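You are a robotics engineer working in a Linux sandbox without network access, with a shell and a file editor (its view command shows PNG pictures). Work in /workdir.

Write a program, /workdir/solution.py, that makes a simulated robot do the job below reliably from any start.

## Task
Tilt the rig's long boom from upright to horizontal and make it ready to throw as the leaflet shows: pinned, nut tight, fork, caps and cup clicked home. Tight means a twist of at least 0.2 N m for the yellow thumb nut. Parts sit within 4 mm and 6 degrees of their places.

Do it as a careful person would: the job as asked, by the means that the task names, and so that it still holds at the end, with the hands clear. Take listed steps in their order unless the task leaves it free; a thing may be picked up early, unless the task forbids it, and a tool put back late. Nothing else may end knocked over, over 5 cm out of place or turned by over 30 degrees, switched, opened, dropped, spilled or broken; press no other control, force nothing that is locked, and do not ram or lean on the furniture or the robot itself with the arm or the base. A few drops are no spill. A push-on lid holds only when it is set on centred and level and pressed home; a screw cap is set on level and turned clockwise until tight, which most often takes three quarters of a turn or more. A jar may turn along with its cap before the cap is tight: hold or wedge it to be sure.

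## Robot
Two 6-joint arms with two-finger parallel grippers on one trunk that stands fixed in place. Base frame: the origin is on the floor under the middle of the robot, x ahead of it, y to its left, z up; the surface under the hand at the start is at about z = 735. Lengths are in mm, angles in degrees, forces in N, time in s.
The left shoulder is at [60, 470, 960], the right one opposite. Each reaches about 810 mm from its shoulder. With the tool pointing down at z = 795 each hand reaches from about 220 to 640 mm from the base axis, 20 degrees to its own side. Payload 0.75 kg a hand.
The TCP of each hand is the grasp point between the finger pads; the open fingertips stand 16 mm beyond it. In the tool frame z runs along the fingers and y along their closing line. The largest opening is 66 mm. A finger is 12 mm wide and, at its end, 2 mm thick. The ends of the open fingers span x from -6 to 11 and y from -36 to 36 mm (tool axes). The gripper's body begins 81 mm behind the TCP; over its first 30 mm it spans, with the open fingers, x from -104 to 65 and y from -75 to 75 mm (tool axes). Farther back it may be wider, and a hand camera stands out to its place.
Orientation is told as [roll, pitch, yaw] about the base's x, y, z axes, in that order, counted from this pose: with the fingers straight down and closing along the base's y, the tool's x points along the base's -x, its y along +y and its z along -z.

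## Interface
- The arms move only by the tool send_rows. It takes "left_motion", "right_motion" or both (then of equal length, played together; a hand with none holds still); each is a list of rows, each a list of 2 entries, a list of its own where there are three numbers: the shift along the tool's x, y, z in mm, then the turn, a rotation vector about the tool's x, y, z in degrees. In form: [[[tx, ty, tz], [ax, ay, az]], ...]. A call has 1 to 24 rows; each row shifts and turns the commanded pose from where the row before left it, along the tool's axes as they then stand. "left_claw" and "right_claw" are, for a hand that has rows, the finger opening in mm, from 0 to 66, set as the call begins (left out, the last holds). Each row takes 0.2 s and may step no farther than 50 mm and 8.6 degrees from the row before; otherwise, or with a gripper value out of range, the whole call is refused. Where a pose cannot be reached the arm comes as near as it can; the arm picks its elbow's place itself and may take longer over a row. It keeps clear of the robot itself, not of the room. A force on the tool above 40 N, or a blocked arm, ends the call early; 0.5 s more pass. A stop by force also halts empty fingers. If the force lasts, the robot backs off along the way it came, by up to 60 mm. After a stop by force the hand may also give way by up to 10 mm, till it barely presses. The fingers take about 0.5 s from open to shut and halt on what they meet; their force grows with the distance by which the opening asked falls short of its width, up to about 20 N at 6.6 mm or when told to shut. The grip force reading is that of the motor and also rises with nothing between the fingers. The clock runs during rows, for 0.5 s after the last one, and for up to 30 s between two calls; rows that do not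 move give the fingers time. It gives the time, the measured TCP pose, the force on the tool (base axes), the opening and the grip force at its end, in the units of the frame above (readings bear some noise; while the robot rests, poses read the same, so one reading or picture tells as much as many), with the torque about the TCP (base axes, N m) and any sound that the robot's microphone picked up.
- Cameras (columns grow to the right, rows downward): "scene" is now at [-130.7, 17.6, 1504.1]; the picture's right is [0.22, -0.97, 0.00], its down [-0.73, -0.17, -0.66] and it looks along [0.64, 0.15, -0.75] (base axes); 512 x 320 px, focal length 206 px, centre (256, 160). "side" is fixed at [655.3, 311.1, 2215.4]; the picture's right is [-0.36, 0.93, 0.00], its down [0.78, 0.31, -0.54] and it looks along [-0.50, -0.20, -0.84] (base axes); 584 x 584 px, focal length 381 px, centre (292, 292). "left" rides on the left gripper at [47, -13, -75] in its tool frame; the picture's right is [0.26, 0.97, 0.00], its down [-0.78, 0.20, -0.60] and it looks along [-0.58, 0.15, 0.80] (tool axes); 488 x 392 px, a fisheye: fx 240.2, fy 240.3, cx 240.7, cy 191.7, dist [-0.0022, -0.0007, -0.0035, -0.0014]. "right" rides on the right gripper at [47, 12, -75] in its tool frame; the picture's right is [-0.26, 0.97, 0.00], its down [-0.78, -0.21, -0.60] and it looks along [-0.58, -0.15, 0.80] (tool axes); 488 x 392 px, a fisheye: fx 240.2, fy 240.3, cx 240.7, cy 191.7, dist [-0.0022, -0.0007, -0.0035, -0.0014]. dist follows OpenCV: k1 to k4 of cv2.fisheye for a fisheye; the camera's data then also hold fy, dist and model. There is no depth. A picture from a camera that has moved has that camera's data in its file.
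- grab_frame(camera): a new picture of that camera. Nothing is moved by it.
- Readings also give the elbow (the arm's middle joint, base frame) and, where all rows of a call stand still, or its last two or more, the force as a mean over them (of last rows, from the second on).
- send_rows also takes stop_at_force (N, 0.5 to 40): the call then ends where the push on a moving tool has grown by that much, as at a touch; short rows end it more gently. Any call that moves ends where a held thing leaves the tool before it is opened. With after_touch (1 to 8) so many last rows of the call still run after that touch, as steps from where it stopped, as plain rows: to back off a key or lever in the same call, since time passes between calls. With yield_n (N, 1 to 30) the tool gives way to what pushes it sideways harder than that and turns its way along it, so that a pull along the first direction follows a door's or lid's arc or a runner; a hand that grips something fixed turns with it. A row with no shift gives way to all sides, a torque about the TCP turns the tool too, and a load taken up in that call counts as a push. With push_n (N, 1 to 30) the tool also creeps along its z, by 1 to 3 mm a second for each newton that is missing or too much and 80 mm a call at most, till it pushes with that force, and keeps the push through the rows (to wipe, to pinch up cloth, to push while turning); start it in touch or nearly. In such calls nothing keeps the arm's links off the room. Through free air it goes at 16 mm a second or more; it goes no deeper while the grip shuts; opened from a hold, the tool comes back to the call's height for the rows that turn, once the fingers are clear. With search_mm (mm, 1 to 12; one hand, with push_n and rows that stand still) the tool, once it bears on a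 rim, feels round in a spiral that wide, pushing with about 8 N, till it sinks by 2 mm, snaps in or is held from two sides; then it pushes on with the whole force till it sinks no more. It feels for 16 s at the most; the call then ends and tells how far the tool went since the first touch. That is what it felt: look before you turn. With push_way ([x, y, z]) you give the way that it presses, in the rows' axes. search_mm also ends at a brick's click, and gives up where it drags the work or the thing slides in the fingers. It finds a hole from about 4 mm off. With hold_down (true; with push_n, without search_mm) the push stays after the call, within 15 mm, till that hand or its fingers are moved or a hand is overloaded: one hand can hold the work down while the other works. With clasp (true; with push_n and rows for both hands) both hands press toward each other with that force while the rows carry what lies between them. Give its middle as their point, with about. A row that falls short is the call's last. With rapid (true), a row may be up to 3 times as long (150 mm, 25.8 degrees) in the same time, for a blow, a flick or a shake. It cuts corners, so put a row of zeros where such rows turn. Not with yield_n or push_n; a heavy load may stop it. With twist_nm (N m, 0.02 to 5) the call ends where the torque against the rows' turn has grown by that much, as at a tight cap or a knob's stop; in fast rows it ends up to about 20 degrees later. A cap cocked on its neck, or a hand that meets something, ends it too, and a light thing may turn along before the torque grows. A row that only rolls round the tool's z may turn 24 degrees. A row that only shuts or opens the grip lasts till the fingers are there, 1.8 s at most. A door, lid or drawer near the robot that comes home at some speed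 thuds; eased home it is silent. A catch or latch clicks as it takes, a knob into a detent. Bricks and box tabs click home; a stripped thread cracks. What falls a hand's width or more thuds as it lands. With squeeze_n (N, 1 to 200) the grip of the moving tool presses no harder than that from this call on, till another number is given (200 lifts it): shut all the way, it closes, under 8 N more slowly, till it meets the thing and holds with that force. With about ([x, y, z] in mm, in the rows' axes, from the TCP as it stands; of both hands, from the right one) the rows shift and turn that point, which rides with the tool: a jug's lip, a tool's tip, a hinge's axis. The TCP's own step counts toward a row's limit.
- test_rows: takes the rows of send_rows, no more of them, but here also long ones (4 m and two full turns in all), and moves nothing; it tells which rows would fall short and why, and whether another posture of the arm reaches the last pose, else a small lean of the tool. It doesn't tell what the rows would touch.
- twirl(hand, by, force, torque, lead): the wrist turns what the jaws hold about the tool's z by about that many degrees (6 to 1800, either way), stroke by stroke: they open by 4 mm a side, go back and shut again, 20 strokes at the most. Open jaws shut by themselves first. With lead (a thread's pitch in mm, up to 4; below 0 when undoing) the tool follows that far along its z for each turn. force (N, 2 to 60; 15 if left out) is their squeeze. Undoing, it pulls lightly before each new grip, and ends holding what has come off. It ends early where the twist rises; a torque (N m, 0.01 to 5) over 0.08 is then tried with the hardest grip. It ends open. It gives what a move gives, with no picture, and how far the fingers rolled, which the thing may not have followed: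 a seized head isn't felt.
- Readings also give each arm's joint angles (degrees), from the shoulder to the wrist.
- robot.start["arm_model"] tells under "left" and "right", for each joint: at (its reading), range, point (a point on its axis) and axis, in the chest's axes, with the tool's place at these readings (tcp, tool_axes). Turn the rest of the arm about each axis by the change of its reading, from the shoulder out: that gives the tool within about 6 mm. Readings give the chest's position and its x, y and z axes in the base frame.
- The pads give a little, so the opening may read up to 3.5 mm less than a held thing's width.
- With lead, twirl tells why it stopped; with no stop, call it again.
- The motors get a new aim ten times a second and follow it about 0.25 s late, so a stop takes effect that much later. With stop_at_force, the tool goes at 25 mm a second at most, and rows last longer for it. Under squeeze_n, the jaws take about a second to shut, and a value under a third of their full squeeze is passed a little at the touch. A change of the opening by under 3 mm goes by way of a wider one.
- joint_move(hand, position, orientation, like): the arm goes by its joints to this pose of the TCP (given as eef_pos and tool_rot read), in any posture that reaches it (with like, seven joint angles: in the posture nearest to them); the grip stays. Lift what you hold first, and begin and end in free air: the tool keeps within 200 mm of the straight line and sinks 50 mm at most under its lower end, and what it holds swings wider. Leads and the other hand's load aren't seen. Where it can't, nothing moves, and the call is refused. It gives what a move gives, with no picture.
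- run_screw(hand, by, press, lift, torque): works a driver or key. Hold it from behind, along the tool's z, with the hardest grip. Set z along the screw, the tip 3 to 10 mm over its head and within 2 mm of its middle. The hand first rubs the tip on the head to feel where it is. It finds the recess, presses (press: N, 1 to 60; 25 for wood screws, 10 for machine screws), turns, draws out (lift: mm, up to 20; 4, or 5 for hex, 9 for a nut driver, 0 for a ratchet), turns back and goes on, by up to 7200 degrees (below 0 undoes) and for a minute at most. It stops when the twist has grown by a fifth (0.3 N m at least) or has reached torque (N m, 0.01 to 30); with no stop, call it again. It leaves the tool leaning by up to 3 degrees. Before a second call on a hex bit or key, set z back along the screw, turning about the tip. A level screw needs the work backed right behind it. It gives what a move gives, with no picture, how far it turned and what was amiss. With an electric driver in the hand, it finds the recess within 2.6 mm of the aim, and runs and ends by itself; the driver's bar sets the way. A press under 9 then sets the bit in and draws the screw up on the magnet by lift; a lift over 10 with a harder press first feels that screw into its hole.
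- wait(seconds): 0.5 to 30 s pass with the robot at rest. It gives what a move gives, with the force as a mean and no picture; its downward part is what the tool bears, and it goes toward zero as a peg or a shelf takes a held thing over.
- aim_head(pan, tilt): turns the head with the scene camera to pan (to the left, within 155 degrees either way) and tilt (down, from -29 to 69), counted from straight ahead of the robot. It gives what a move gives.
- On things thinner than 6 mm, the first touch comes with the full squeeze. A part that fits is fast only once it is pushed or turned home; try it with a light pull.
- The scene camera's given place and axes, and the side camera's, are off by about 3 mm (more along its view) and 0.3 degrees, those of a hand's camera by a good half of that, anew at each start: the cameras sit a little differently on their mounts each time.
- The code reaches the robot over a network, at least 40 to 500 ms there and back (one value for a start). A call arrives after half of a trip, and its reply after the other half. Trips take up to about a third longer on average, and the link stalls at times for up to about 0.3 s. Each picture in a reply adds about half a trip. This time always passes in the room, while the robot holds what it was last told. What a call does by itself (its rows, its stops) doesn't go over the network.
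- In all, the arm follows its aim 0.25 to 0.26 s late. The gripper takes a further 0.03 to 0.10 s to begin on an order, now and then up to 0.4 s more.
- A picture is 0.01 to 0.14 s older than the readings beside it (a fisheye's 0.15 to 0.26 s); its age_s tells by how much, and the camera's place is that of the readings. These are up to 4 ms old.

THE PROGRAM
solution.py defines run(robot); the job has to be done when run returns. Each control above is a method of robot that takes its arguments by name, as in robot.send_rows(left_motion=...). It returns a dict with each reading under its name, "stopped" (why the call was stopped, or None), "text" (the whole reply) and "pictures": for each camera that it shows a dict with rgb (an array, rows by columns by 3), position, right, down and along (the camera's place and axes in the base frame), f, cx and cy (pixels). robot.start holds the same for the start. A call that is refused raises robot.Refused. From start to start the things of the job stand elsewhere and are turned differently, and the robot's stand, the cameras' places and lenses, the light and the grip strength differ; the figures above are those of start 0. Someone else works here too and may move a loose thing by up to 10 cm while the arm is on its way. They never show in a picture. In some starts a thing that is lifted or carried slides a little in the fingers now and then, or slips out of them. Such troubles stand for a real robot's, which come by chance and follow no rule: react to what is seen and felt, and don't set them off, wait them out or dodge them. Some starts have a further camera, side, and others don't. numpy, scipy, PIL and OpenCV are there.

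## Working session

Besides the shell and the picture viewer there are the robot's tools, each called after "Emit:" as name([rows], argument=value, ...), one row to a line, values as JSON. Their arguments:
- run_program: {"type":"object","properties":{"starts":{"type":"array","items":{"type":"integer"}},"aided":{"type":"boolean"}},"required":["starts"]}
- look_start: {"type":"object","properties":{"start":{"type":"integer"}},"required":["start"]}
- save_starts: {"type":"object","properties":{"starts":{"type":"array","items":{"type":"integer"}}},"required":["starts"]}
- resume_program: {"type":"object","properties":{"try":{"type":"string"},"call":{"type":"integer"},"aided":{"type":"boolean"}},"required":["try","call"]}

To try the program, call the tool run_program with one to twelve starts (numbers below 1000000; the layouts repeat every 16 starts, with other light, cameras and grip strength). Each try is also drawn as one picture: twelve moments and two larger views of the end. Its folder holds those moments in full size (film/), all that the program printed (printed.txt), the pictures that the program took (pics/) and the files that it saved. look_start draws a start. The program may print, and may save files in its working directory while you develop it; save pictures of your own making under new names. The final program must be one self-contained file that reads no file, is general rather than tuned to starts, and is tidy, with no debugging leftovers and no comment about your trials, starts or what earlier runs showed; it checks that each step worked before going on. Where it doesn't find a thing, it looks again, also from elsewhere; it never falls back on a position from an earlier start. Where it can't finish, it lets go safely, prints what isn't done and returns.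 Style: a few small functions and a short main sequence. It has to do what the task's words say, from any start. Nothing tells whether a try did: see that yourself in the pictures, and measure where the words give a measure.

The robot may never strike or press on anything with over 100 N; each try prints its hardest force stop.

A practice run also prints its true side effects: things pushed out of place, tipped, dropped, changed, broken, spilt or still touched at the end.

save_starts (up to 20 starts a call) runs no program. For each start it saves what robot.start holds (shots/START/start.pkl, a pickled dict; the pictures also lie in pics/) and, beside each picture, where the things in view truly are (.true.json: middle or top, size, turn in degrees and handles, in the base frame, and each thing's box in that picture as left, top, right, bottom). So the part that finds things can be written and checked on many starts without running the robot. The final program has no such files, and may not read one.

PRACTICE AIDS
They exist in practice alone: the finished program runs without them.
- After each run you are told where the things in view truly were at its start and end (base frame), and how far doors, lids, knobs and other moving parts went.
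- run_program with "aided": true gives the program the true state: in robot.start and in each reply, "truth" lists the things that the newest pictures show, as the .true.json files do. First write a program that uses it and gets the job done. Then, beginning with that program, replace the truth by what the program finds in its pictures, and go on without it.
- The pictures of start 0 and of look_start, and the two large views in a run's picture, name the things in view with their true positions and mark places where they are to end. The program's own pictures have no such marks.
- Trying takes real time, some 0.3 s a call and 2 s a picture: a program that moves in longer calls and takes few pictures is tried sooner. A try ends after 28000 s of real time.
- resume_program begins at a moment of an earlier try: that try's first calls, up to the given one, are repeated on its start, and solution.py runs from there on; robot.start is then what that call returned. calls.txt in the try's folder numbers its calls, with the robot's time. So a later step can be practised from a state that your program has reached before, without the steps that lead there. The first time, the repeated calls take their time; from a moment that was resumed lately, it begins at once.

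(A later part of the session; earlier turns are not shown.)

```bash
cd /workdir; ls; ls w w/src; wc -l w/src/*.py; cat w/pack.py
```

```text
pics
runs
shots
solution.py
start0
w
w:
P_rig.pkl
__pycache__
base0.py
bundle.py
cam0.py
dev.py
err.pkl
exp.py
fix.pkl
hook.py
jd.py
k1.py
kin0.py
lint.py
mod1.py
mod2.py
mont.py
ov.py
pack.py
src
sv.py
t.py
tr.sh
v.py
wrapper.py

w/src:
__pycache__
a_geom.py
b_models.py
c_vision.py
d_arm.py
e_world.py
f_see.py
g_plan.py
h_work.py
   236 w/src/a_geom.py
   177 w/src/b_models.py
   278 w/src/c_vision.py
   319 w/src/d_arm.py
   148 w/src/e_world.py
   293 w/src/f_see.py
   112 w/src/g_plan.py
   502 w/src/h_work.py
  2065 total
import glob,re,sys
out=[]
for f in sorted(glob.glob('/workdir/w/src/[a-z]_*.py')):
    s=open(f).read()
    s=re.sub(r'^from [a-z]_[a-z]+ import \*\n+','',s)
    out.append(s.rstrip('\n'))
s='\n\n\n'.join(out)+'\n'
s=s.replace("    arm.aimed()\n    return firm, slid\n","    arm.aimed()\n")
open(sys.argv[1],'w').write(s)
print(len(s.split('\n')),'lines')
```

```bash
cd /workdir/w; cat src/h_work.py
```

```text
from g_plan import *


# ---------------------------------------------------------------- handling a part

PADS = shift(PAD, 0, 11)
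SLIDES = np.array(list(itertools.product(np.arange(-18, 19, 1.5), [0], np.arange(-18, 19, 1.5), [0], range(-24, 25, 4), [0])))


def nearest(poses, T):
    """That of the poses which is turned least from T."""
    return poses[np.einsum("nij,ij->n", poses[:, :3, :3], T[:3, :3]).argmax()]


def around(world, T, reach=90):
    """The loose parts near a pose."""
    return [part for part in world.loose() if part.pose is not None and np.linalg.norm(part.middle() - T[:3, 3]) < part.shape.size + reach]


def reach_for(world, arm, part, hold, tool, spare=20):
    """Bring the open fingers round a part, looking on the way."""
    opening = min(part.holds[1][hold] + spare, 66)
    go(world, arm, arm.angles(tool @ shift(z=-50)), opening)
    for back in (22, 8):
        if part not in look(world, arm, around(world, tool), part) and not part.fixed:
            part.lose()
            raise Trouble(f"the {part.name} is not where it was")
        before, tool = tool, nearest(part.pose @ part.twins @ part.holds[0][hold], tool)
        if np.linalg.norm(untwist(inv(before) @ tool) / [8, 8, 8, 15, 15, 15]) > 1:
            raise Trouble(f"the {part.name} has moved")
        path = arm.line(tool @ shift(z=-back))
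        if world.room(arm, arm.angles(tool), opening, [part], table=False) < -0.5:
            raise Trouble(f"there is no room round the {part.name}")
        arm.move(path)
    arm.glide(tool, PADS[:3, 3], tool[:3, 2], [(0, 1.2, 3)])


def grip(arm, part, width):
    """Shut the fingers on a part."""
    arm.send([arm.command] * 5, claw=0)
    if not width - 5 < arm.opening < width + 3:
        let_go(arm, width + 12 - arm.opening)
        raise Trouble(f"the {part.name} is not between the fingers")


def let_go(arm, spare=12, back=45):
    """Open the fingers and draw them back."""
    arm.load = 0.0
    arm.relax()
    if arm.held:
        arm.held.pose, arm.held = arm.tool() @ arm.in_hand, None
    arm.send([arm.command] * 4, claw=np.clip(arm.opening + spare, 0, 66))
    arm.withdraw(-back * arm.tool()[:3, 2])


def square(part, in_hand, hold):
    """The part's pose in the hand once the pads have centred it and lie flat on it."""
    twin = nearest(np.linalg.inv(part.twins @ part.holds[0][hold]), in_hand)
    x = untwist(inv(PADS) @ in_hand @ inv(twin) @ PADS)
    return PADS @ twist(x * [1, 0, 1, 0, 1, 0]) @ inv(PADS) @ twin


def slides(view, shape, T, pads):
    """Slides along the pads, best first, that lay a shape at pose T on the picture's edges. Both poses are in the camera's frame."""
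    trace = Trace(view, shape, T, reach=0)
    if trace.weight.sum() < 1:
        return []
    points, way = few([trace], [inv(pads) @ T], 120)
    slid = points @ np.swapaxes(spin(1, SLIDES[:, 4]), 1, 2) + SLIDES[:, None, :3]
    scores = agreement(view, edge_maps(view, 2), slid @ pads[:3, :3].T + pads[:3, 3], way) * (1 - np.linalg.norm(SLIDES, axis=1) / 80)
    return SLIDES[peaks(scores, SLIDES / [5, 1, 5, 1, 12, 1], 7)]


def feel(arm):
    """Find in the last picture how the held part sits between the fingers, where it may have slid."""
    view, back, shape = copy.copy(arm.view), inv(arm.lens()), arm.held.shape
    view.fingers = view.fingers[:1]
    view.__dict__.pop("free", None)
    slid = lambda x, start: PADS @ twist(x) @ inv(PADS) @ start

    def fitted(start, spreads, reaches):
        T = slid(fit([(view, shape, lambda x: back @ slid(x, start), lambda x: [])], spreads, reaches=reaches)[0], start)
        covered = view.outline(shape, view.pose @ back @ T) & view.free
        return judge(view, shape, view.pose @ back @ T, [])[2], np.sum(view.tint(shape.colour)[covered] - 0.5), T

    firm = fitted(arm.gripped, (1.2, 0.5, 1.2, 1.5, 2, 1.5), (8, 5, 3, 2))
    starts = [arm.in_hand] + [slid(x, arm.gripped) for x in slides(view, shape, back @ arm.gripped, back @ PADS)]
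    others = [fitted(start, (4, 0.5, 4, 1.5, 8, 1.5), (10, 6, 3, 2)) for start in starts]
    likelier = [one for one in others if one[0] > 1.25 * firm[0] + 3 and one[1] > firm[1]]
    arm.in_hand = max(likelier, key=lambda one: one[0] + one[1] / 30, default=firm)[2]
    arm.aimed()
    return firm, others


def refit(world, arm, part, T, spreads):
    """The pose near T that a part on the rig has in the last picture, how well that bears it out, and the edges it explains."""
    view, back = arm.view, inv(arm.view.pose)
    blockers = world.blockers(view.pose, carry(T, part.shape.middle), part.shape.size, [part])
    x = fit([(view, part.shape, lambda x: back @ T @ twist(x), lambda x: blockers)], spreads, reaches=(8, 5, 3, 2))[0]
    return (T @ twist(x), *judge(view, part.shape, T @ twist(x), blockers))


def pick(world, arm, part, hold, tool):
    reach_for(world, arm, part, hold, tool)
    grip(arm, part, part.holds[1][hold])
    arm.in_hand = arm.gripped = square(part, inv(arm.tool()) @ part.pose, hold)
    arm.held, arm.hold, arm.load = part, hold, part.mass
    arm.move(arm.line(moved(arm.tool(), Z * 30)))


def aim(arm, T, tool):
    """The pose of the tool, near this one, that gives the held part the pose T."""
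    return nearest(T @ arm.held.twins @ inv(arm.in_hand), tool)


def set_down(world, arm, T, tool):
    """Lay the held part on the table at this pose."""
    part = arm.held
    go(world, arm, arm.angles(moved(aim(arm, T, tool), Z * 30)))
    look(world, arm, around(world, T))
    feel(arm)
    tool = aim(arm, T, tool)
    arm.move(arm.line(moved(tool, Z * 22)))
    arm.move(arm.line(moved(tool, Z * 8)))
    arm.glide(tool, PADS[:3, 3], -Z, [(-2, 3, 3)])
    let_go(arm)
    part.pose = T
    if part not in look(world, arm, [part], part):
        part.lose()


def put_aside(world, arm):
    """Set the held part down on the nearest handy spot."""
    part, plans = arm.held, []
    for T in itertools.islice(bare_spots(world, part), 40):
        site = Site(world, arm, part, T, spare=12)
        plans.append((common_hold(part, [site], extra=np.where(np.arange(len(site.costs)) == arm.hold, 0, np.inf))[1], site))
    cost, site = min(plans, key=lambda plan: plan[0], default=(np.inf, None))
    if cost == np.inf:
        raise Trouble(f"there is no place for the {part.name}")
    set_down(world, arm, site.pose, site.tool(arm.hold))


def pass_on(world, part, plan):
    _, hold, start, goal = plan
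    pick(world, start.arm, part, hold, start.tool(hold))
    set_down(world, start.arm, goal.pose, goal.tool(hold))


def find(world, part):
    survey(world, [part], part.last)
    if part.pose is not None:
        survey(world, [part], merit=0.45, looks=2)
    if part.pose is None:
        raise Trouble(f"the {part.name} is not to be seen")


def fetch(world, part):
    """Take a part in a hold that serves at its seat, by way of the table where need be. Returns the arm and the tool's pose there."""
    for moves in range(4):
        find(world, part)
        seats = seat_sites(world, part)
        cost, hold, start, goal = direct(part, part.pose, seats)
        plan = relay(world, part, seats) if cost > 2.5 + moves else (np.inf,)
        if hold is not None and cost < plan[0] + 1:
            pick(world, start.arm, part, hold, start.tool(hold))
            return start.arm, goal.tool(hold)
        if plan[0] < np.inf:
            pass_on(world, part, plan)
        else:
            make_room(world, part)
    raise Trouble(f"there is no way to hold the {part.name}")


def make_room(world, part):
    """Move away the loose part that is most in this one's way."""
    def awkwardness(other):
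        without = copy.copy(world)
        without.things = [thing for thing in world.things if thing is not other]
        cost = min(common_hold(part, [Site(without, arm, part, part.pose)])[1] for arm in world.arms)
        return min(cost, 20) + (np.linalg.norm(other.middle() - part.middle()) - other.shape.size) / 30

    for other in sorted((other for other in around(world, part.pose, 200) if other is not part), key=awkwardness):
        plan = relay(world, other, seat_sites(world.foreseen(other), other), [part])
        if plan[0] < np.inf:
            return pass_on(world, other, plan)
    raise Trouble(f"the {part.name} is out of reach")


# ---------------------------------------------------------------- fitting a part to the rig

def sight_extension(world, arm):
    """Find in the last picture how the extension lies within its play on the boom."""
    extension = world.parts[2]
    seat = world.seat(extension)[0]
    seen = refit(world, arm, extension, seat, (0.7, 0.7, 1.5, 2, 1, 1.5))[0]
    level = seat @ turn(Z * untwist(inv(seat) @ seen)[5])
    extension.pose = moved(level, (carry(seen, PEG + 8 * Z) - carry(level, PEG + 8 * Z)) * [1, 1, 0])


def line_up(world, arm, tool):
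    """Hold the part just before its seat, true to the way in and with the joints set going that way. Returns the tool's pose at home."""
    part = arm.held
    for tried in range(4):
        look(world, arm)
        feel(arm)
        if part.name == "cup":
            sight_extension(world, arm)
        seat, way, length = world.seat(part)
        tool = aim(arm, seat, tool)
        if min(world.room(arm, arm.angles(moved(tool, -way * back)), arm.opening, [part], table=False) for back in (0, length + 22)) < -0.5:
            raise Trouble(f"the {part.name} has slid too far in the fingers")
        miss = arm.miss(tool, carry(arm.in_hand, part.nose))
        if tried and np.linalg.norm(untwist(inv(arm.tool()) @ tool)[3:]) < 1.3 + 0.3 * tried and np.linalg.norm(np.cross(miss, way)) < 2 + tried:
            break
        arm.move(arm.line(moved(tool, -way * (length + 22))))
        arm.move(arm.line(moved(tool, -way * (length + 10))))
    return tool


def lead_in(world, arm, tool):
    """Slide the lined-up part into its seat till it is home, or all but its click. Returns whether it got there."""
    part, snaps, (_, way, length) = arm.held, arm.snaps, world.seat(arm.held)
    nose = carry(arm.in_hand, part.nose)
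    if part.name == "ball":
        arm.glide(tool, nose, way, [(2.5, 1, 2)], 4)
        return arm.miss(tool, nose) @ way < 8
    if part.name == "cup":
        arm.glide(tool, nose, way, [(length + 1.5, 0.45, 3), (length - 1.5, 0.6, 1.5)], 6)
        return arm.snaps > snaps or (arm.miss(tool, nose) @ way < length + 1 and arm.press(way))
    if arm.glide(tool, nose, way, [(length + 1.5, 0.45, 3), (length - 3.5, 0.6, 1.5)]):
        miss, short = arm.miss(tool, nose), 2 if part.name in CLICKING else 0.8
        if arm.snaps > snaps or arm.glide(moved(tool, way * (miss @ way) - miss), nose, way, [(short, 3, 4)], 10 if part.name == "extension" else 7):
            return True
    if part.name in ("fork", "disc") and not arm.seek(way):
        return arm.snaps > snaps
    return arm.miss(tool, nose) @ way < (2.8 if part.name in ("fork", "pin", "extension", "disc") else 1.5)


def insert(world, arm, tool):
    """Bring the held part home in its seat. Where it meets the rim, draw back, look again and aim a little aside."""
    part, snaps, pops, (_, way, length) = arm.held, arm.snaps, arm.pops, world.seat(arm.held)
    for tried in range(9):
        aside = between(Z, way)[:3, :3] @ spin(2, 137.5 * tried) @ X * 0.55 * np.sqrt(tried)
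        tool = line_up(world, arm, tool)
        with contextlib.suppress(Trouble):
            if lead_in(world, arm, moved(tool, aside)):
                if part.name in ("fork", "cap") and arm.snaps == snaps:
                    arm.press(way)
                return
        if arm.snaps > snaps or arm.lost_hold():
            return
        arm.withdraw(-way * (length + 16 - arm.miss(tool, carry(arm.in_hand, part.nose)) @ way))
        arm.anchor()
        if arm.pops > pops or (part.name == "pin" and world.tilt > 0.9):
            break
    raise Trouble(f"the {part.name} does not go in")


def check(world, arm, part, least):
    """Look whether a part sits at its seat."""
    look(world, arm)
    _, quality, shown, _ = refit(world, arm, part, part.pose, (0.7, 0.7, 1, 2, 1, 1))
    if quality < least and shown > 0.3:
        part.lose()
        raise Trouble(f"the {part.name} is not on the rig")


def grip_on_rig(world, arm, part, width):
    try:
        grip(arm, part, width)
    except Trouble:
        if part in world.parts:
            check(world, arm, part, 0.4)
        raise


@contextlib.contextmanager
def holding(world, part, arms, lift=0.0):
    """For a while, one of these arms has something on the rig between its fingers, which have room to go down by lift."""
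    sites = [Site(world, arm, part, part.pose, -lift * Z, 16) for arm in arms]
    hold, _, site = min(((*common_hold(part, [site], 20, leanings(part)), site) for site in sites), key=lambda plan: plan[1])
    if hold is None:
        raise Trouble(f"the {part.name} on the rig is out of reach")
    reach_for(world, site.arm, part, hold, site.tool(hold), 16)
    grip_on_rig(world, site.arm, part, part.holds[1][hold])
    try:
        yield site.arm
    finally:
        let_go(site.arm, 16)


@contextlib.contextmanager
def staying(arm):
    """For a while, this arm stays where it is, and the other keeps clear of it."""
    arm.body.pose = arm.tool()
    try:
        yield
    finally:
        arm.body.pose = None


@contextlib.contextmanager
def clamped(world, arm):
    """For a while, the other arm clamps the inner cap to the boom: a push at the extension's far end would prise it off."""
    helper, clamp = world.arms[arm.sign < 0], joint()
    clamp.pose = world.boom.pose @ shift(0, -148, 12)
    arm.body.pose = arm.tool()
    try:
        with holding(world, clamp, [helper]):
            arm.body.pose = None
            helper.relax()
            with staying(helper):
                yield
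    finally:
        with staying(arm):
            park(world, helper)


def steadied(world, arm, part):
    return clamped(world, arm) if part.name == "cup" else contextlib.nullcontext()


# ---------------------------------------------------------------- the leaflet's steps

def mount(world, part):
    """Fetch a part and fit it. Its click, or else a look, tells that it is home."""
    arm, tool = fetch(world, part)
    snaps, (seat, way, length) = arm.snaps, world.seat(part)
    go(world, arm, arm.angles(moved(aim(arm, seat, tool), -way * (length + 20))))
    with steadied(world, arm, part):
        insert(world, arm, tool)
        lost = arm.lost_hold()
        arm.held, part.pose, part.fixed = None, world.seat(part)[0], True
        let_go(arm)
    if part.name in ("cap", "cup") or part is world.parts[8]:
        world.set_boom(PLAY[part.name == "disc"])
    if arm.snaps == snaps:
        check(world, arm, part, 0.7 if lost else 0.4)
    elif part.name == "cap":
        look(world, arm)
        sight_extension(world, arm)


def pinch(world, cap):
    """Squeeze a cap onto its peg from above and below, so that nothing bends; the boom's play takes up the rest."""
    spot = joint()
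    spot.pose = world.boom_at(np.mean(PLAY)) @ inv(world.boom.pose) @ cap.pose @ shift(z=-4)
    with holding(world, spot, world.arms) as arm:
        arm.call("wait", seconds=1)


def click_home(world):
    """Press the parts on the rig that should click, till no click is missing or each has had its turn."""
    fork, _, _, *caps, cup = world.parts[:6]
    for cap in caps:
        if world.unsnapped() > 0 and cap.fixed:
            pinch(world, cap)
    if world.unsnapped() > 0:
        with holding(world, fork, world.arms, 3) as arm:
            arm.press(-Z)
    if world.unsnapped() > 0 and cup.fixed:
        arm = seat_sites(world, cup)[0].arm
        park(world, arm)
        with clamped(world, arm), holding(world, cup, [arm], 5):
            arm.press(-Z)
    world.silent += max(world.unsnapped(), 0)


def gauge_boom(world):
    """Look whether the boom is tilted as far as believed, and if not, how far."""
    arm = inspect(world, carry(world.rig.pose, world.rig.shape.points[::12] * [1, 1, 0] + 100 * Z), world.arms)
    back = inv(arm.view.pose)

    def explained(tilt):
        local = back @ world.boom_at(tilt)
        trace = Trace(arm.view, world.boom.shape, local, [(world.rig.shape, back @ world.rig.pose, 0)], 2)
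        return (trace.share(local) - 0.3) * trace.weight.sum()

    tilt = max(np.arange(0, 60, 0.5), key=explained)
    if abs(tilt - world.tilt) > 1.5:
        world.set_boom(tilt)


def lower_boom(world):
    boom, plans = world.boom, []
    for arm in world.arms:
        sites = [Site(world, arm, boom, world.boom_at(tilt), 0 * Z) for tilt in np.linspace(world.tilt, 0, 4)]
        plans.append((*common_hold(boom, sites, 30), arm))
    hold, _, arm = min(plans, key=lambda plan: plan[1])
    if hold is None:
        raise Trouble("the boom is out of reach")
    reach_for(world, arm, boom, hold, boom.pose @ boom.holds[0][hold])
    grip(arm, boom, boom.holds[1][hold])
    held, tilts = inv(boom.pose) @ arm.tool(), np.linspace(world.tilt, 0, 21)
    with contextlib.suppress(Trouble):
        for stretch in np.split(tilts[1:], 4):
            arm.follow([arm.angles(world.boom_at(tilt) @ held) for tilt in stretch], 10)
        arm.glide(moved(world.boom_at(0) @ held, -3 * Z), PADS[:3, 3], -Z, [(0, 3, 2)])
    world.set_boom(min(tilts, key=lambda tilt: np.linalg.norm(arm.miss(world.boom_at(tilt) @ held, PADS[:3, 3]))))
    let_go(arm, 18)
    gauge_boom(world)


def astride(arm, nut):
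    """The tool's pose for turning the nut: on its axis, clear of the discs, with the wrist wound right back."""
    T = nut.pose @ shift(z=22.5) @ turn(X * 180)
    return arm.tool(np.r_[arm.angles(T)[:5], -150]) @ shift(x=-2)


def tighten(world):
    """Turn the nut down its thread, stroke by stroke, till in a fresh grip it resists with more than the twist asked for."""
    nut = world.parts[9]
    seat, way, _ = world.seat(nut)
    nut.pose = moved(seat, way * THREAD)
    arm = min(world.arms, key=lambda arm: strain(arm.angles(astride(arm, nut))))
    for _ in range(12):
        go(world, arm, arm.angles(moved(astride(arm, nut), -way * 27)), 42)
        look(world, arm)
        tool = astride(arm, nut)
        for back in (16, 7):
            arm.move(arm.line(moved(tool, -way * back)))
        arm.glide(tool, PADS[:3, 3], way, [(0, 1.2, 3)])
        grip_on_rig(world, arm, nut, 25)
        with contextlib.suppress(Trouble):
            arm.relax(3 * way)
            world.tight = arm.wring() > 0.26
            if not world.tight:
                arm.send(np.linspace(arm.command, np.r_[arm.command[:5], 150], 38), twist_nm=0.35)
                arm.glide(moved(arm.tool(), way * (arm.miss(tool, PADS[:3, 3]) @ way)), PADS[:3, 3], way, [(1.5, 3, 2)], 4)
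        arm.adrift = True
        let_go(arm, 16, 25)
        if world.tight:
            return
    raise Trouble("the nut does not get tight")


def bring_forward(world, part):
    """Move a part to the front if the lowered boom would put it out of reach."""
    find(world, part)
    later = world.foreseen(part)
    seats = seat_sites(later, part)
    cost = direct(part, part.pose, seats)[0]
    if cost > 3:
        now, cost = relay(world, part, seats), min(cost - 1, relay(later, part, seats)[0])
        if now[0] + 1 < cost:
            pass_on(world, part, now)
        elif cost == np.inf:
            make_room(world, part)
            raise Trouble(f"the {part.name} was hemmed in")


def unfinished(world):
    """What is still to do, in the leaflet's order: a name, the step and its arguments."""
    steps = [(not part.fixed, f"fit the {part.name}", mount, part) for part in world.parts]
    steps.insert(1, (world.tilt > 0.9 and not world.parts[1].fixed, "lower the boom", lower_boom))
    steps.insert(-1, (not world.tight, "tighten the nut", tighten))
    steps.insert(0, (world.unsnapped() > 0, "click every part home", click_home))
    return [tuple(step) for undone, *step in steps if undone]


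def empty_hands(world):
    for arm in world.arms:
        if arm.held and arm.lost_hold():
            part = arm.held
            let_go(arm)
            part.lose()
        elif arm.held:
            put_aside(world, arm)


def attempt(world, step, *things):
    """Try a step, beginning with empty hands. Returns whether it went without a mishap."""
    try:
        empty_hands(world)
        step(world, *things)
    except (Trouble, ValueError, cv2.error) as trouble:
        print(f"Mishap: {trouble}.")
        return False
    return True


def stand_back(world):
    for arm in world.arms:
        park(world, arm)


def run(robot):
    try:
        world = begin(robot)
    except Trouble as trouble:
        print(f"Nothing is done: {trouble}.")
        return
    for part in world.parts[1:]:
        any(attempt(world, bring_forward, part) for _ in range(7))
    tries = collections.Counter()
    while (steps := unfinished(world)) and tries[steps[0]] < 6:
        tries[steps[0]] += 1
        attempt(world, *steps[0][1:])
    any(attempt(world, stand_back) for _ in range(3))
    left = [name for name, *_ in steps] + ["hear every part click home"] * (world.silent > 0)
    print("Not done: " + ", ".join(left) + "." if left else "The boom is ready to throw.")
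```

```bash
cd /workdir/w; cat src/d_arm.py
```

```text
from c_vision import *


# ---------------------------------------------------------------- the arms

LOW, HIGH = np.array([-120, -100, 17, -166, 13, -166]), np.array([120, 67, 168, 166, 122, 166])
STIFFNESS = np.array([43, 265, 227, 10, 37, 10.4])
STICK = np.array([0.12, 1.1, 0.45, 0.15, 0.18, 0.15])  # how far a joint's command leads before it moves
UPPER, CRANK, FORE, HAND = 300.0, 59.55, 300.0, 199.7
DOWN = np.diag([-1.0, 1.0, -1.0])
# The spread of an arm's errors: joint offsets, its base, the camera's mount, and what is left at one posture.
ERRORS = np.array([0.5, 0.5, 0.5, 2.4, 2, 2.6, 7, 7, 4, 0.35, 0.35, 1, 1.5, 1.5, 2.5, 0.18, 0.18, 0.18, 0.5, 0.5, 0.5, 0.15, 0.15, 0.15])


def spin(k, angles):
    """Turns about axis k, one for each angle."""
    c, s = np.cos(np.asarray(angles) * RAD), np.sin(np.asarray(angles) * RAD)
    R, i, j = np.zeros(c.shape + (3, 3)), (k + 1) % 3, (k + 2) % 3
    R[..., k, k], R[..., i, i], R[..., j, j], R[..., j, i], R[..., i, j] = 1, c, c, s, -s
    return R


def chain(shoulder, a):
    """The tool's pose at these joint angles, and a point on each joint's axis with its direction."""
    about_z, about_y = spin(2, a), spin(1, a)
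    upper = about_z[0] @ about_y[1]
    fore = upper @ about_y[2] @ about_z[3]
    R = fore @ about_y[4] @ about_z[5]
    elbow = shoulder + upper @ (CRANK, 0, UPPER)
    wrist = elbow + fore[:, 2] * FORE
    return (pose(wrist + R[:, 2] * HAND, R), np.array([shoulder, shoulder, elbow, wrist, wrist, wrist]),
            np.array([Z, upper[:, 1], upper[:, 1], fore[:, 2], fore[:, 1], R[:, 2]]))


def solve(shoulder, T):
    """The joint angles for one tool pose or many, elbow up and wrist unflipped; nan beyond the reach."""
    w = T[..., :3, 3] - T[..., :3, 2] * HAND - shoulder
    out, upper, crank = np.hypot(w[..., 0], w[..., 1]), np.hypot(UPPER, CRANK), np.arctan2(CRANK, UPPER)
    cosine = (out ** 2 + w[..., 2] ** 2 - upper ** 2 - FORE ** 2) / (2 * upper * FORE)
    bend = np.arccos(np.where(np.abs(cosine) < 1, cosine, np.nan))
    lift = np.arctan2(out, w[..., 2]) - np.arctan2(FORE * np.sin(bend), upper + FORE * np.cos(bend))
    waist = np.arctan2(w[..., 1], w[..., 0])
    M = np.swapaxes(spin(2, waist / RAD) @ spin(1, (lift + bend) / RAD), -1, -2) @ T[..., :3, :3]
    return np.stack([waist, lift - crank, bend + crank, np.arctan2(M[..., 1, 2], M[..., 0, 2]),
                     np.arccos(np.clip(M[..., 2, 2], -1, 1)), np.arctan2(M[..., 2, 1], -M[..., 2, 0])], axis=-1) / RAD


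def strain(a):
    """How awkward postures are; infinite outside the joints' ranges."""
    over = np.maximum([0, 0, 56, 0, 35, 0] - a, 0) * [0, 0, 1 / 16, 0, 1 / 14, 0]
    over += np.maximum(np.abs(a) - [80, 60, 150, 70, 110, 130], 0) / [30, 30, 20, 80, 20, 40]
    return np.where(np.all((a > LOW) & (a < HIGH), axis=-1), np.sum(over ** 2, axis=-1), np.inf)


class Trouble(Exception):
    """A step did not go as it should."""


class Arm:
    """An arm with its camera. It learns how its readings differ from the truth, and makes up for its joints' friction."""

    def __init__(self, robot, side):
        self.robot, self.side, self.sign = robot, side, -1 if side == "left" else 1
        self.shoulder = np.array([60, -470.0 * self.sign, 960])
        self.error, self.doubt = np.zeros(24), np.diag(ERRORS ** 2)
        self.way, self.trim, self.load = np.zeros(6), np.zeros((3, 6)), 0.0
        self.a = self.command = solve(self.shoulder, self.reported(robot.start))
        self.held, self.hold, self.in_hand, self.gripped = None, None, None, None
        self.sightings, self.snaps, self.pops, self.adrift = 0, 0, 0, True
        self.body = Thing("hand", hand_shape(self.sign, 0))
        self.read(robot.start)
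        self.view = View(robot.start["pictures"][side])
        self.mount = inv(self.reported(robot.start)) @ self.view.pose
        self.home = solve(self.shoulder, pose((270, -500 * self.sign, 1010), DOWN))

    def reported(self, reply):
        turned = Rotation.from_euler("xyz", reply[self.side + "_tool_rot"], degrees=True)
        return pose(reply[self.side + "_eef_pos"], turned.as_matrix() @ DOWN)

    def read(self, reply):
        self.reply, self.opening = reply, reply[self.side + "_opening"]
        heard = " ".join(line for line in reply["text"].splitlines() if line.startswith("heard"))
        self.snaps, self.pops = self.snaps + heard.count("snap"), self.pops + heard.count("pop")
        a, kept = solve(self.shoulder, self.reported(reply)), np.ones(24)
        kept[18:] = np.exp(-np.linalg.norm(a - self.a) / 40)
        self.a, self.error = a, self.error * kept
        self.doubt = self.doubt * np.outer(kept, kept) + np.diag((1 - kept ** 2) * ERRORS ** 2)

    def call(self, control, **options):
        try:
            self.read(getattr(self.robot, control)(**options))
        except self.robot.Refused as refusal:
            raise Trouble(f"the {self.side} arm refused: {refusal}") from refusal

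    def base(self, error):
        return shift(450, 0, TABLE) @ twist(error[6:12]) @ shift(-450, 0, -TABLE)

    def tool(self, a=None, error=None):
        """Where the tool truly is at these readings."""
        a, error = self.a if a is None else a, self.error if error is None else error
        return self.base(error) @ chain(self.shoulder, a + error[:6])[0] @ twist(error[18:])

    def lens(self, error=None):
        """The camera's pose in the tool's frame."""
        return self.mount @ twist((self.error if error is None else error)[12:18])

    def angles(self, T):
        """The readings at which the tool truly has this pose, or these poses."""
        return solve(self.shoulder, inv(self.base(self.error)) @ T @ inv(twist(self.error[18:]))) - self.error[:6]

    def learn(self, camera, terms, search, extra=()):
        """Fit the pose camera(error), and further unknowns with these spreads, to a picture; take the result into the errors.

        terms(pose) gives the fit's terms and search(spread) its starts. Returns the amount of edges found and the further unknowns.
        """
        guess = camera(self.error)
        H = slope(lambda error: small_twist(inv(guess) @ camera(error)), self.error)
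        spread = H @ self.doubt @ H.T
        weight = np.linalg.inv(block_diag(spread, *np.square(extra)))
        fits = [fit(terms(lambda x: guess @ twist(x)), weight, start, reaches) for start, reaches in search(spread)]
        x, told, share, amount = max(fits, key=lambda f: f[2] * f[3] - 0.5 * f[0] @ weight @ f[0], default=(0, 0, 0, 0))
        if share < 0.5 or amount < 40 or x @ weight @ x > 60:
            return 0.0, np.zeros(len(extra))
        gain = self.doubt @ H.T @ weight[:6, :6]
        self.error = self.error + gain @ x[:6]
        self.doubt = self.doubt - gain @ (spread - np.linalg.inv(told + weight)[:6, :6]) @ gain.T
        for _ in range(2):
            self.error = self.error + np.diag(ERRORS ** 2) @ H.T @ np.linalg.solve(
                H @ np.diag(ERRORS ** 2) @ H.T, small_twist(inv(camera(self.error)) @ guess @ twist(x)))
        return share * amount, x[6:]

    def learn_mount(self):
        """Find by the fingers' edges how the camera sits on the hand."""
        edges = finger_edges(self.opening)
        self.learn(self.lens, lambda lens: [(self.view, edges, lambda x: inv(lens(x)), lambda x: [])],
                   lambda spread: [(np.zeros(6), (14, 8, 5, 3, 2))])
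        self.aimed()

    def photo(self):
        """A picture taken at rest."""
        for _ in range(5):
            before = self.a
            self.call("wait", seconds=0.5)
            if np.abs(self.a - before).max() < 0.15:
                break
        self.view = View(self.robot.grab_frame(camera=self.side)["pictures"][self.side])
        return self.aimed()

    def aimed(self):
        """The last picture, with the camera's pose and the hand's parts as they are now believed."""
        self.view.pose, back = self.tool() @ self.lens(), inv(self.lens())
        self.view.fingers = [(finger_shape(round(self.opening)), back, 1.0)]
        if self.held:
            self.view.fingers.append((self.held.shape, back @ self.in_hand, 1.0))
        return self.view

    def bend(self, a, force):
        """How far the joints give under a force at the fingertips."""
        T, points, axes = chain(self.shoulder, a)
        return np.cross(axes, carry(T, (PAD, 0, 12)) - points) @ force / 1000 / STIFFNESS / RAD

    def lead(self, a, force=(0, 0, 0)):
        """How far the command must lie ahead of the joints to carry the arm, overcome friction and push with this force."""
        T, points, axes = chain(self.shoulder, a)
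        elbow, wrist, tip = (np.vstack([points[2:4], T[:3, 3]]) - self.shoulder) @ np.cross(axes[1], Z) / 1000
        sag = self.bend(a, np.add(force, Z * 9.81 * self.load)) + [0, -2.05 * (0.89 * elbow + 0.75 * wrist + 0.35 * tip), -0.35, 0, 0, 0]
        friction = np.array([0.15, 0.36 + 0.5 * abs(sag[1]), 0.42, 0.12, 0.18, 0.15])
        return sag + self.way * friction + self.trim[self.way.astype(int), range(6)]

    def rows(self, commands):
        """Rows that lead through these commands, and the command after each row."""
        rows, reached, last = [], [], self.command
        for command in commands:
            step = untwist(inv(chain(self.shoulder, last)[0]) @ chain(self.shoulder, command)[0])
            parts = int(max(np.linalg.norm(step[:3]) / 46, np.linalg.norm(step[3:]) / 8.2)) + 1
            for a in np.linspace(last, command, parts + 1)[1:]:
                step = untwist(inv(chain(self.shoulder, last)[0]) @ chain(self.shoulder, a)[0]).round(4)
                rows.append([step[:3].tolist(), step[3:].tolist()])
                reached.append(last := a)
        return rows, reached

    def send(self, commands, claw=None, **options):
        rows, reached = self.rows(commands)
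        if claw is not None:
            options[self.side + "_claw"] = float(claw)
        for first in range(0, len(rows), 24):
            self.call("send_rows", **{self.side + "_motion": rows[first:first + 24]}, **options)
            self.command = reached[first:first + 24][-1]
            if self.reply["stopped"] or "out of reach" in self.reply["text"]:
                self.command, self.adrift = self.a, True
                raise Trouble(f"the {self.side} arm stopped: {self.reply['stopped'] or 'out of reach'}")

    def follow(self, path, step=40.0, rest=0, **options):
        """Move through these postures, by at most step a row."""
        stations, ways, path = [], [], [self.a] + list(path)
        if np.isnan(path).any():
            raise Trouble(f"the {self.side} arm does not reach")
        for a, b in zip(path, path[1:]):
            self.way = np.where(np.abs(b - a) > 0.025, np.sign(b - a), self.way)
            move = untwist(inv(self.tool(a)) @ self.tool(b))
            parts = int(max(np.linalg.norm(move[:3]), 5.2 * np.linalg.norm(move[3:]), 4 * np.abs(b - a).max()) / step) + 1
            stations += list(np.linspace(a, b, parts + 1)[1 if stations else 0:])
            ways += [self.way] * (len(stations) - len(ways))
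        commands = []
        for a, self.way in zip(stations, ways):
            commands.append(a + self.lead(a))
        self.send(commands + commands[-1:] * rest, **options)

    def line(self, T, spacing=12.0):
        """Postures along the straight line to this pose."""
        now = self.tool()
        move = untwist(inv(now) @ T)
        shares = np.linspace(0, 1, int(np.linalg.norm(move[:3]) / spacing) + 2)[1:]
        path = self.angles(np.array([now @ twist(move * share) for share in shares]))
        if not np.all((path > LOW - 5) & (path < HIGH + 5)):
            raise Trouble(f"the {self.side} arm does not reach")
        return path

    def miss(self, T, point):
        """By how much a point of the tool has still to move for the tool to have this pose."""
        return carry(T, point) - carry(self.tool(), point)

    def anchor(self):
        """In free air, give the arm a command that is known exactly."""
        a, T = self.a, chain(self.shoulder, self.a)[0]
        turned = Rotation.from_matrix(T[:3, :3] @ DOWN).as_euler("xyz", degrees=True)
        self.call("joint_move", hand=self.side, position=T[:3, 3].tolist(), orientation=turned.tolist(), like=self.reply[self.side + "_joint angles"])
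        self.command, self.adrift = a, False

    def move(self, path, step=10.0, **options):
        """Follow a path in free air, and learn from where the joints come to rest."""
        start = self.a
        self.follow(path, step, rest=2, **options)
        slot, driven = (self.way.astype(int), range(6)), (path[-1] - start) * self.way > 0.3
        self.trim[slot] = np.clip(self.trim[slot] + 0.6 * driven * (path[-1] - self.a) * (not self.adrift), -1.5, 1.5)

    def nudge(self, point, d, way, wound):
        """Shift the command, without turning it, so that a point of the tool moves by d, above all across the way.

        wound tells how much of its lead each joint has taken up, from -1 to 1; its new value is returned.
        """
        (T, points, axes), aim, before = chain(self.shoulder, self.a), chain(self.shoulder, self.command)[0], self.a
        lever, rate = np.cross(axes, carry(T, point) - points) * RAD, slope(lambda t: solve(self.shoulder, moved(aim, t)), np.zeros(3))
        best, rng = d, np.random.default_rng(0)
        for spread in (3, 1, 0.3):
            tried = np.vstack([best, best + rng.normal(size=(400, 3)) * spread])
            lead = wound * STICK + tried @ rate.T
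            off = (lead - np.clip(lead, -STICK, STICK)) @ lever - d
            off -= 0.6 * np.outer(off @ way, way)
            best = tried[(np.sum(off ** 2, 1) + 0.01 * np.sum((tried - d) ** 2, 1)).argmin()]
        self.send([solve(self.shoulder, moved(aim, best))] * 2)
        went = self.a - before
        return np.where(np.abs(went) > 0.2, np.sign(went), np.clip(wound + (rate @ best - went) / STICK, -1, 1))

    def borne(self):
        """How hard the tool is pushed upward, friction in the joints included."""
        return self.reply[self.side + "_wrist_force"][2] + 9.81 * self.load

    def glide(self, T, point, way, stages, most=7.0):
        """Slide a point of the tool along its line to pose T, or till something clicks. Returns False if it is held back with the most force allowed.

        A stage tells how far short of T it ends, how near the line the point must be by then, and the longest step.
        """
        slack, waits, wound, snaps = 0.0, 0, 0.9 * self.way, self.snaps
        for short, within, pace in stages:
            while self.snaps == snaps:
                miss = self.miss(T, point)
                ahead, aside = miss @ way - short, miss - way * (miss @ way)
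                off, free = np.linalg.norm(aside), slack < max(most - 1, 6) and self.borne() < max(most - 2.5, 4.5)
                waiting = off > within + 0.3 * max(ahead, 0) and ahead > -1.5 and free and waits < 8
                if ahead < 0.5 and not waiting:
                    break
                if slack > (1.2 if self.borne() > most else 2 * most):
                    return False
                waits += waiting
                step = 0.3 if waiting else np.clip(0.6 * ahead, 1.5, pace)
                wound = self.nudge(point, way * step + aside * 0.8 * free * min(1, 3 / max(off, 0.1)), way, wound)
                gained = (miss - self.miss(T, point)) @ way
                slack = 0.0 if gained > max(0.6 * step, 0.3) else max(slack + step - max(gained, 0), 0)
        return True

    def press(self, way, most=13.0):
        """Push straight along this way, harder and harder, till something clicks. Returns whether it did."""
        start, snaps = self.tool(), self.snaps
        onward = self.angles(moved(start, way)) - self.a
        self.way = np.where(np.abs(onward) > 0.015, np.sign(onward), self.way)
        for force in np.linspace(2.5, most, 8):
            a = self.angles(moved(start, way * (0.3 - self.miss(start, (0, 0, 0)) @ way)))
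            self.send([a + self.lead(a, force * way)] * 2)
            if self.snaps > snaps:
                return True
        return False

    def relax(self, force=(0, 0, 0)):
        """Stop pushing on what the tool touches, or push with only this force."""
        self.way = np.zeros(6)
        aim = self.a + self.lead(self.a, force)
        self.send([(self.command + aim) / 2, aim, aim])

    def seek(self, way):
        """Feel round on a rim for the hole in it. Returns whether the held thing sank into that."""
        along = way @ chain(self.shoulder, self.command)[0][:3, :3]
        self.call("send_rows", **{self.side + "_motion": [[[0, 0, 0], [0, 0, 0]]] * 2}, push_n=3, push_way=along.tolist(), search_mm=4)
        self.command, self.adrift = self.a, True
        return self.reply["stopped"] is not None

    def withdraw(self, d):
        self.follow(self.line(moved(self.tool(), d)), 8, rest=2)

    def wring(self):
        """Wind the wrist on in small steps for as long as the held thing resists. Returns the greatest twist, in N m."""
        twists = []
        while len(twists) < 2 or (max(twists) > 0.12 and len(twists) < 9):
            self.send([self.command + [0, 0, 0, 0, 0, 3]] * 2)
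            twists.append(-np.dot(self.reply[self.side + "_wrist_torque"], self.tool()[:3, 2]))
        return max(twists)

    def lost_hold(self):
        return self.opening < self.held.holds[1][self.hold] - 5
```

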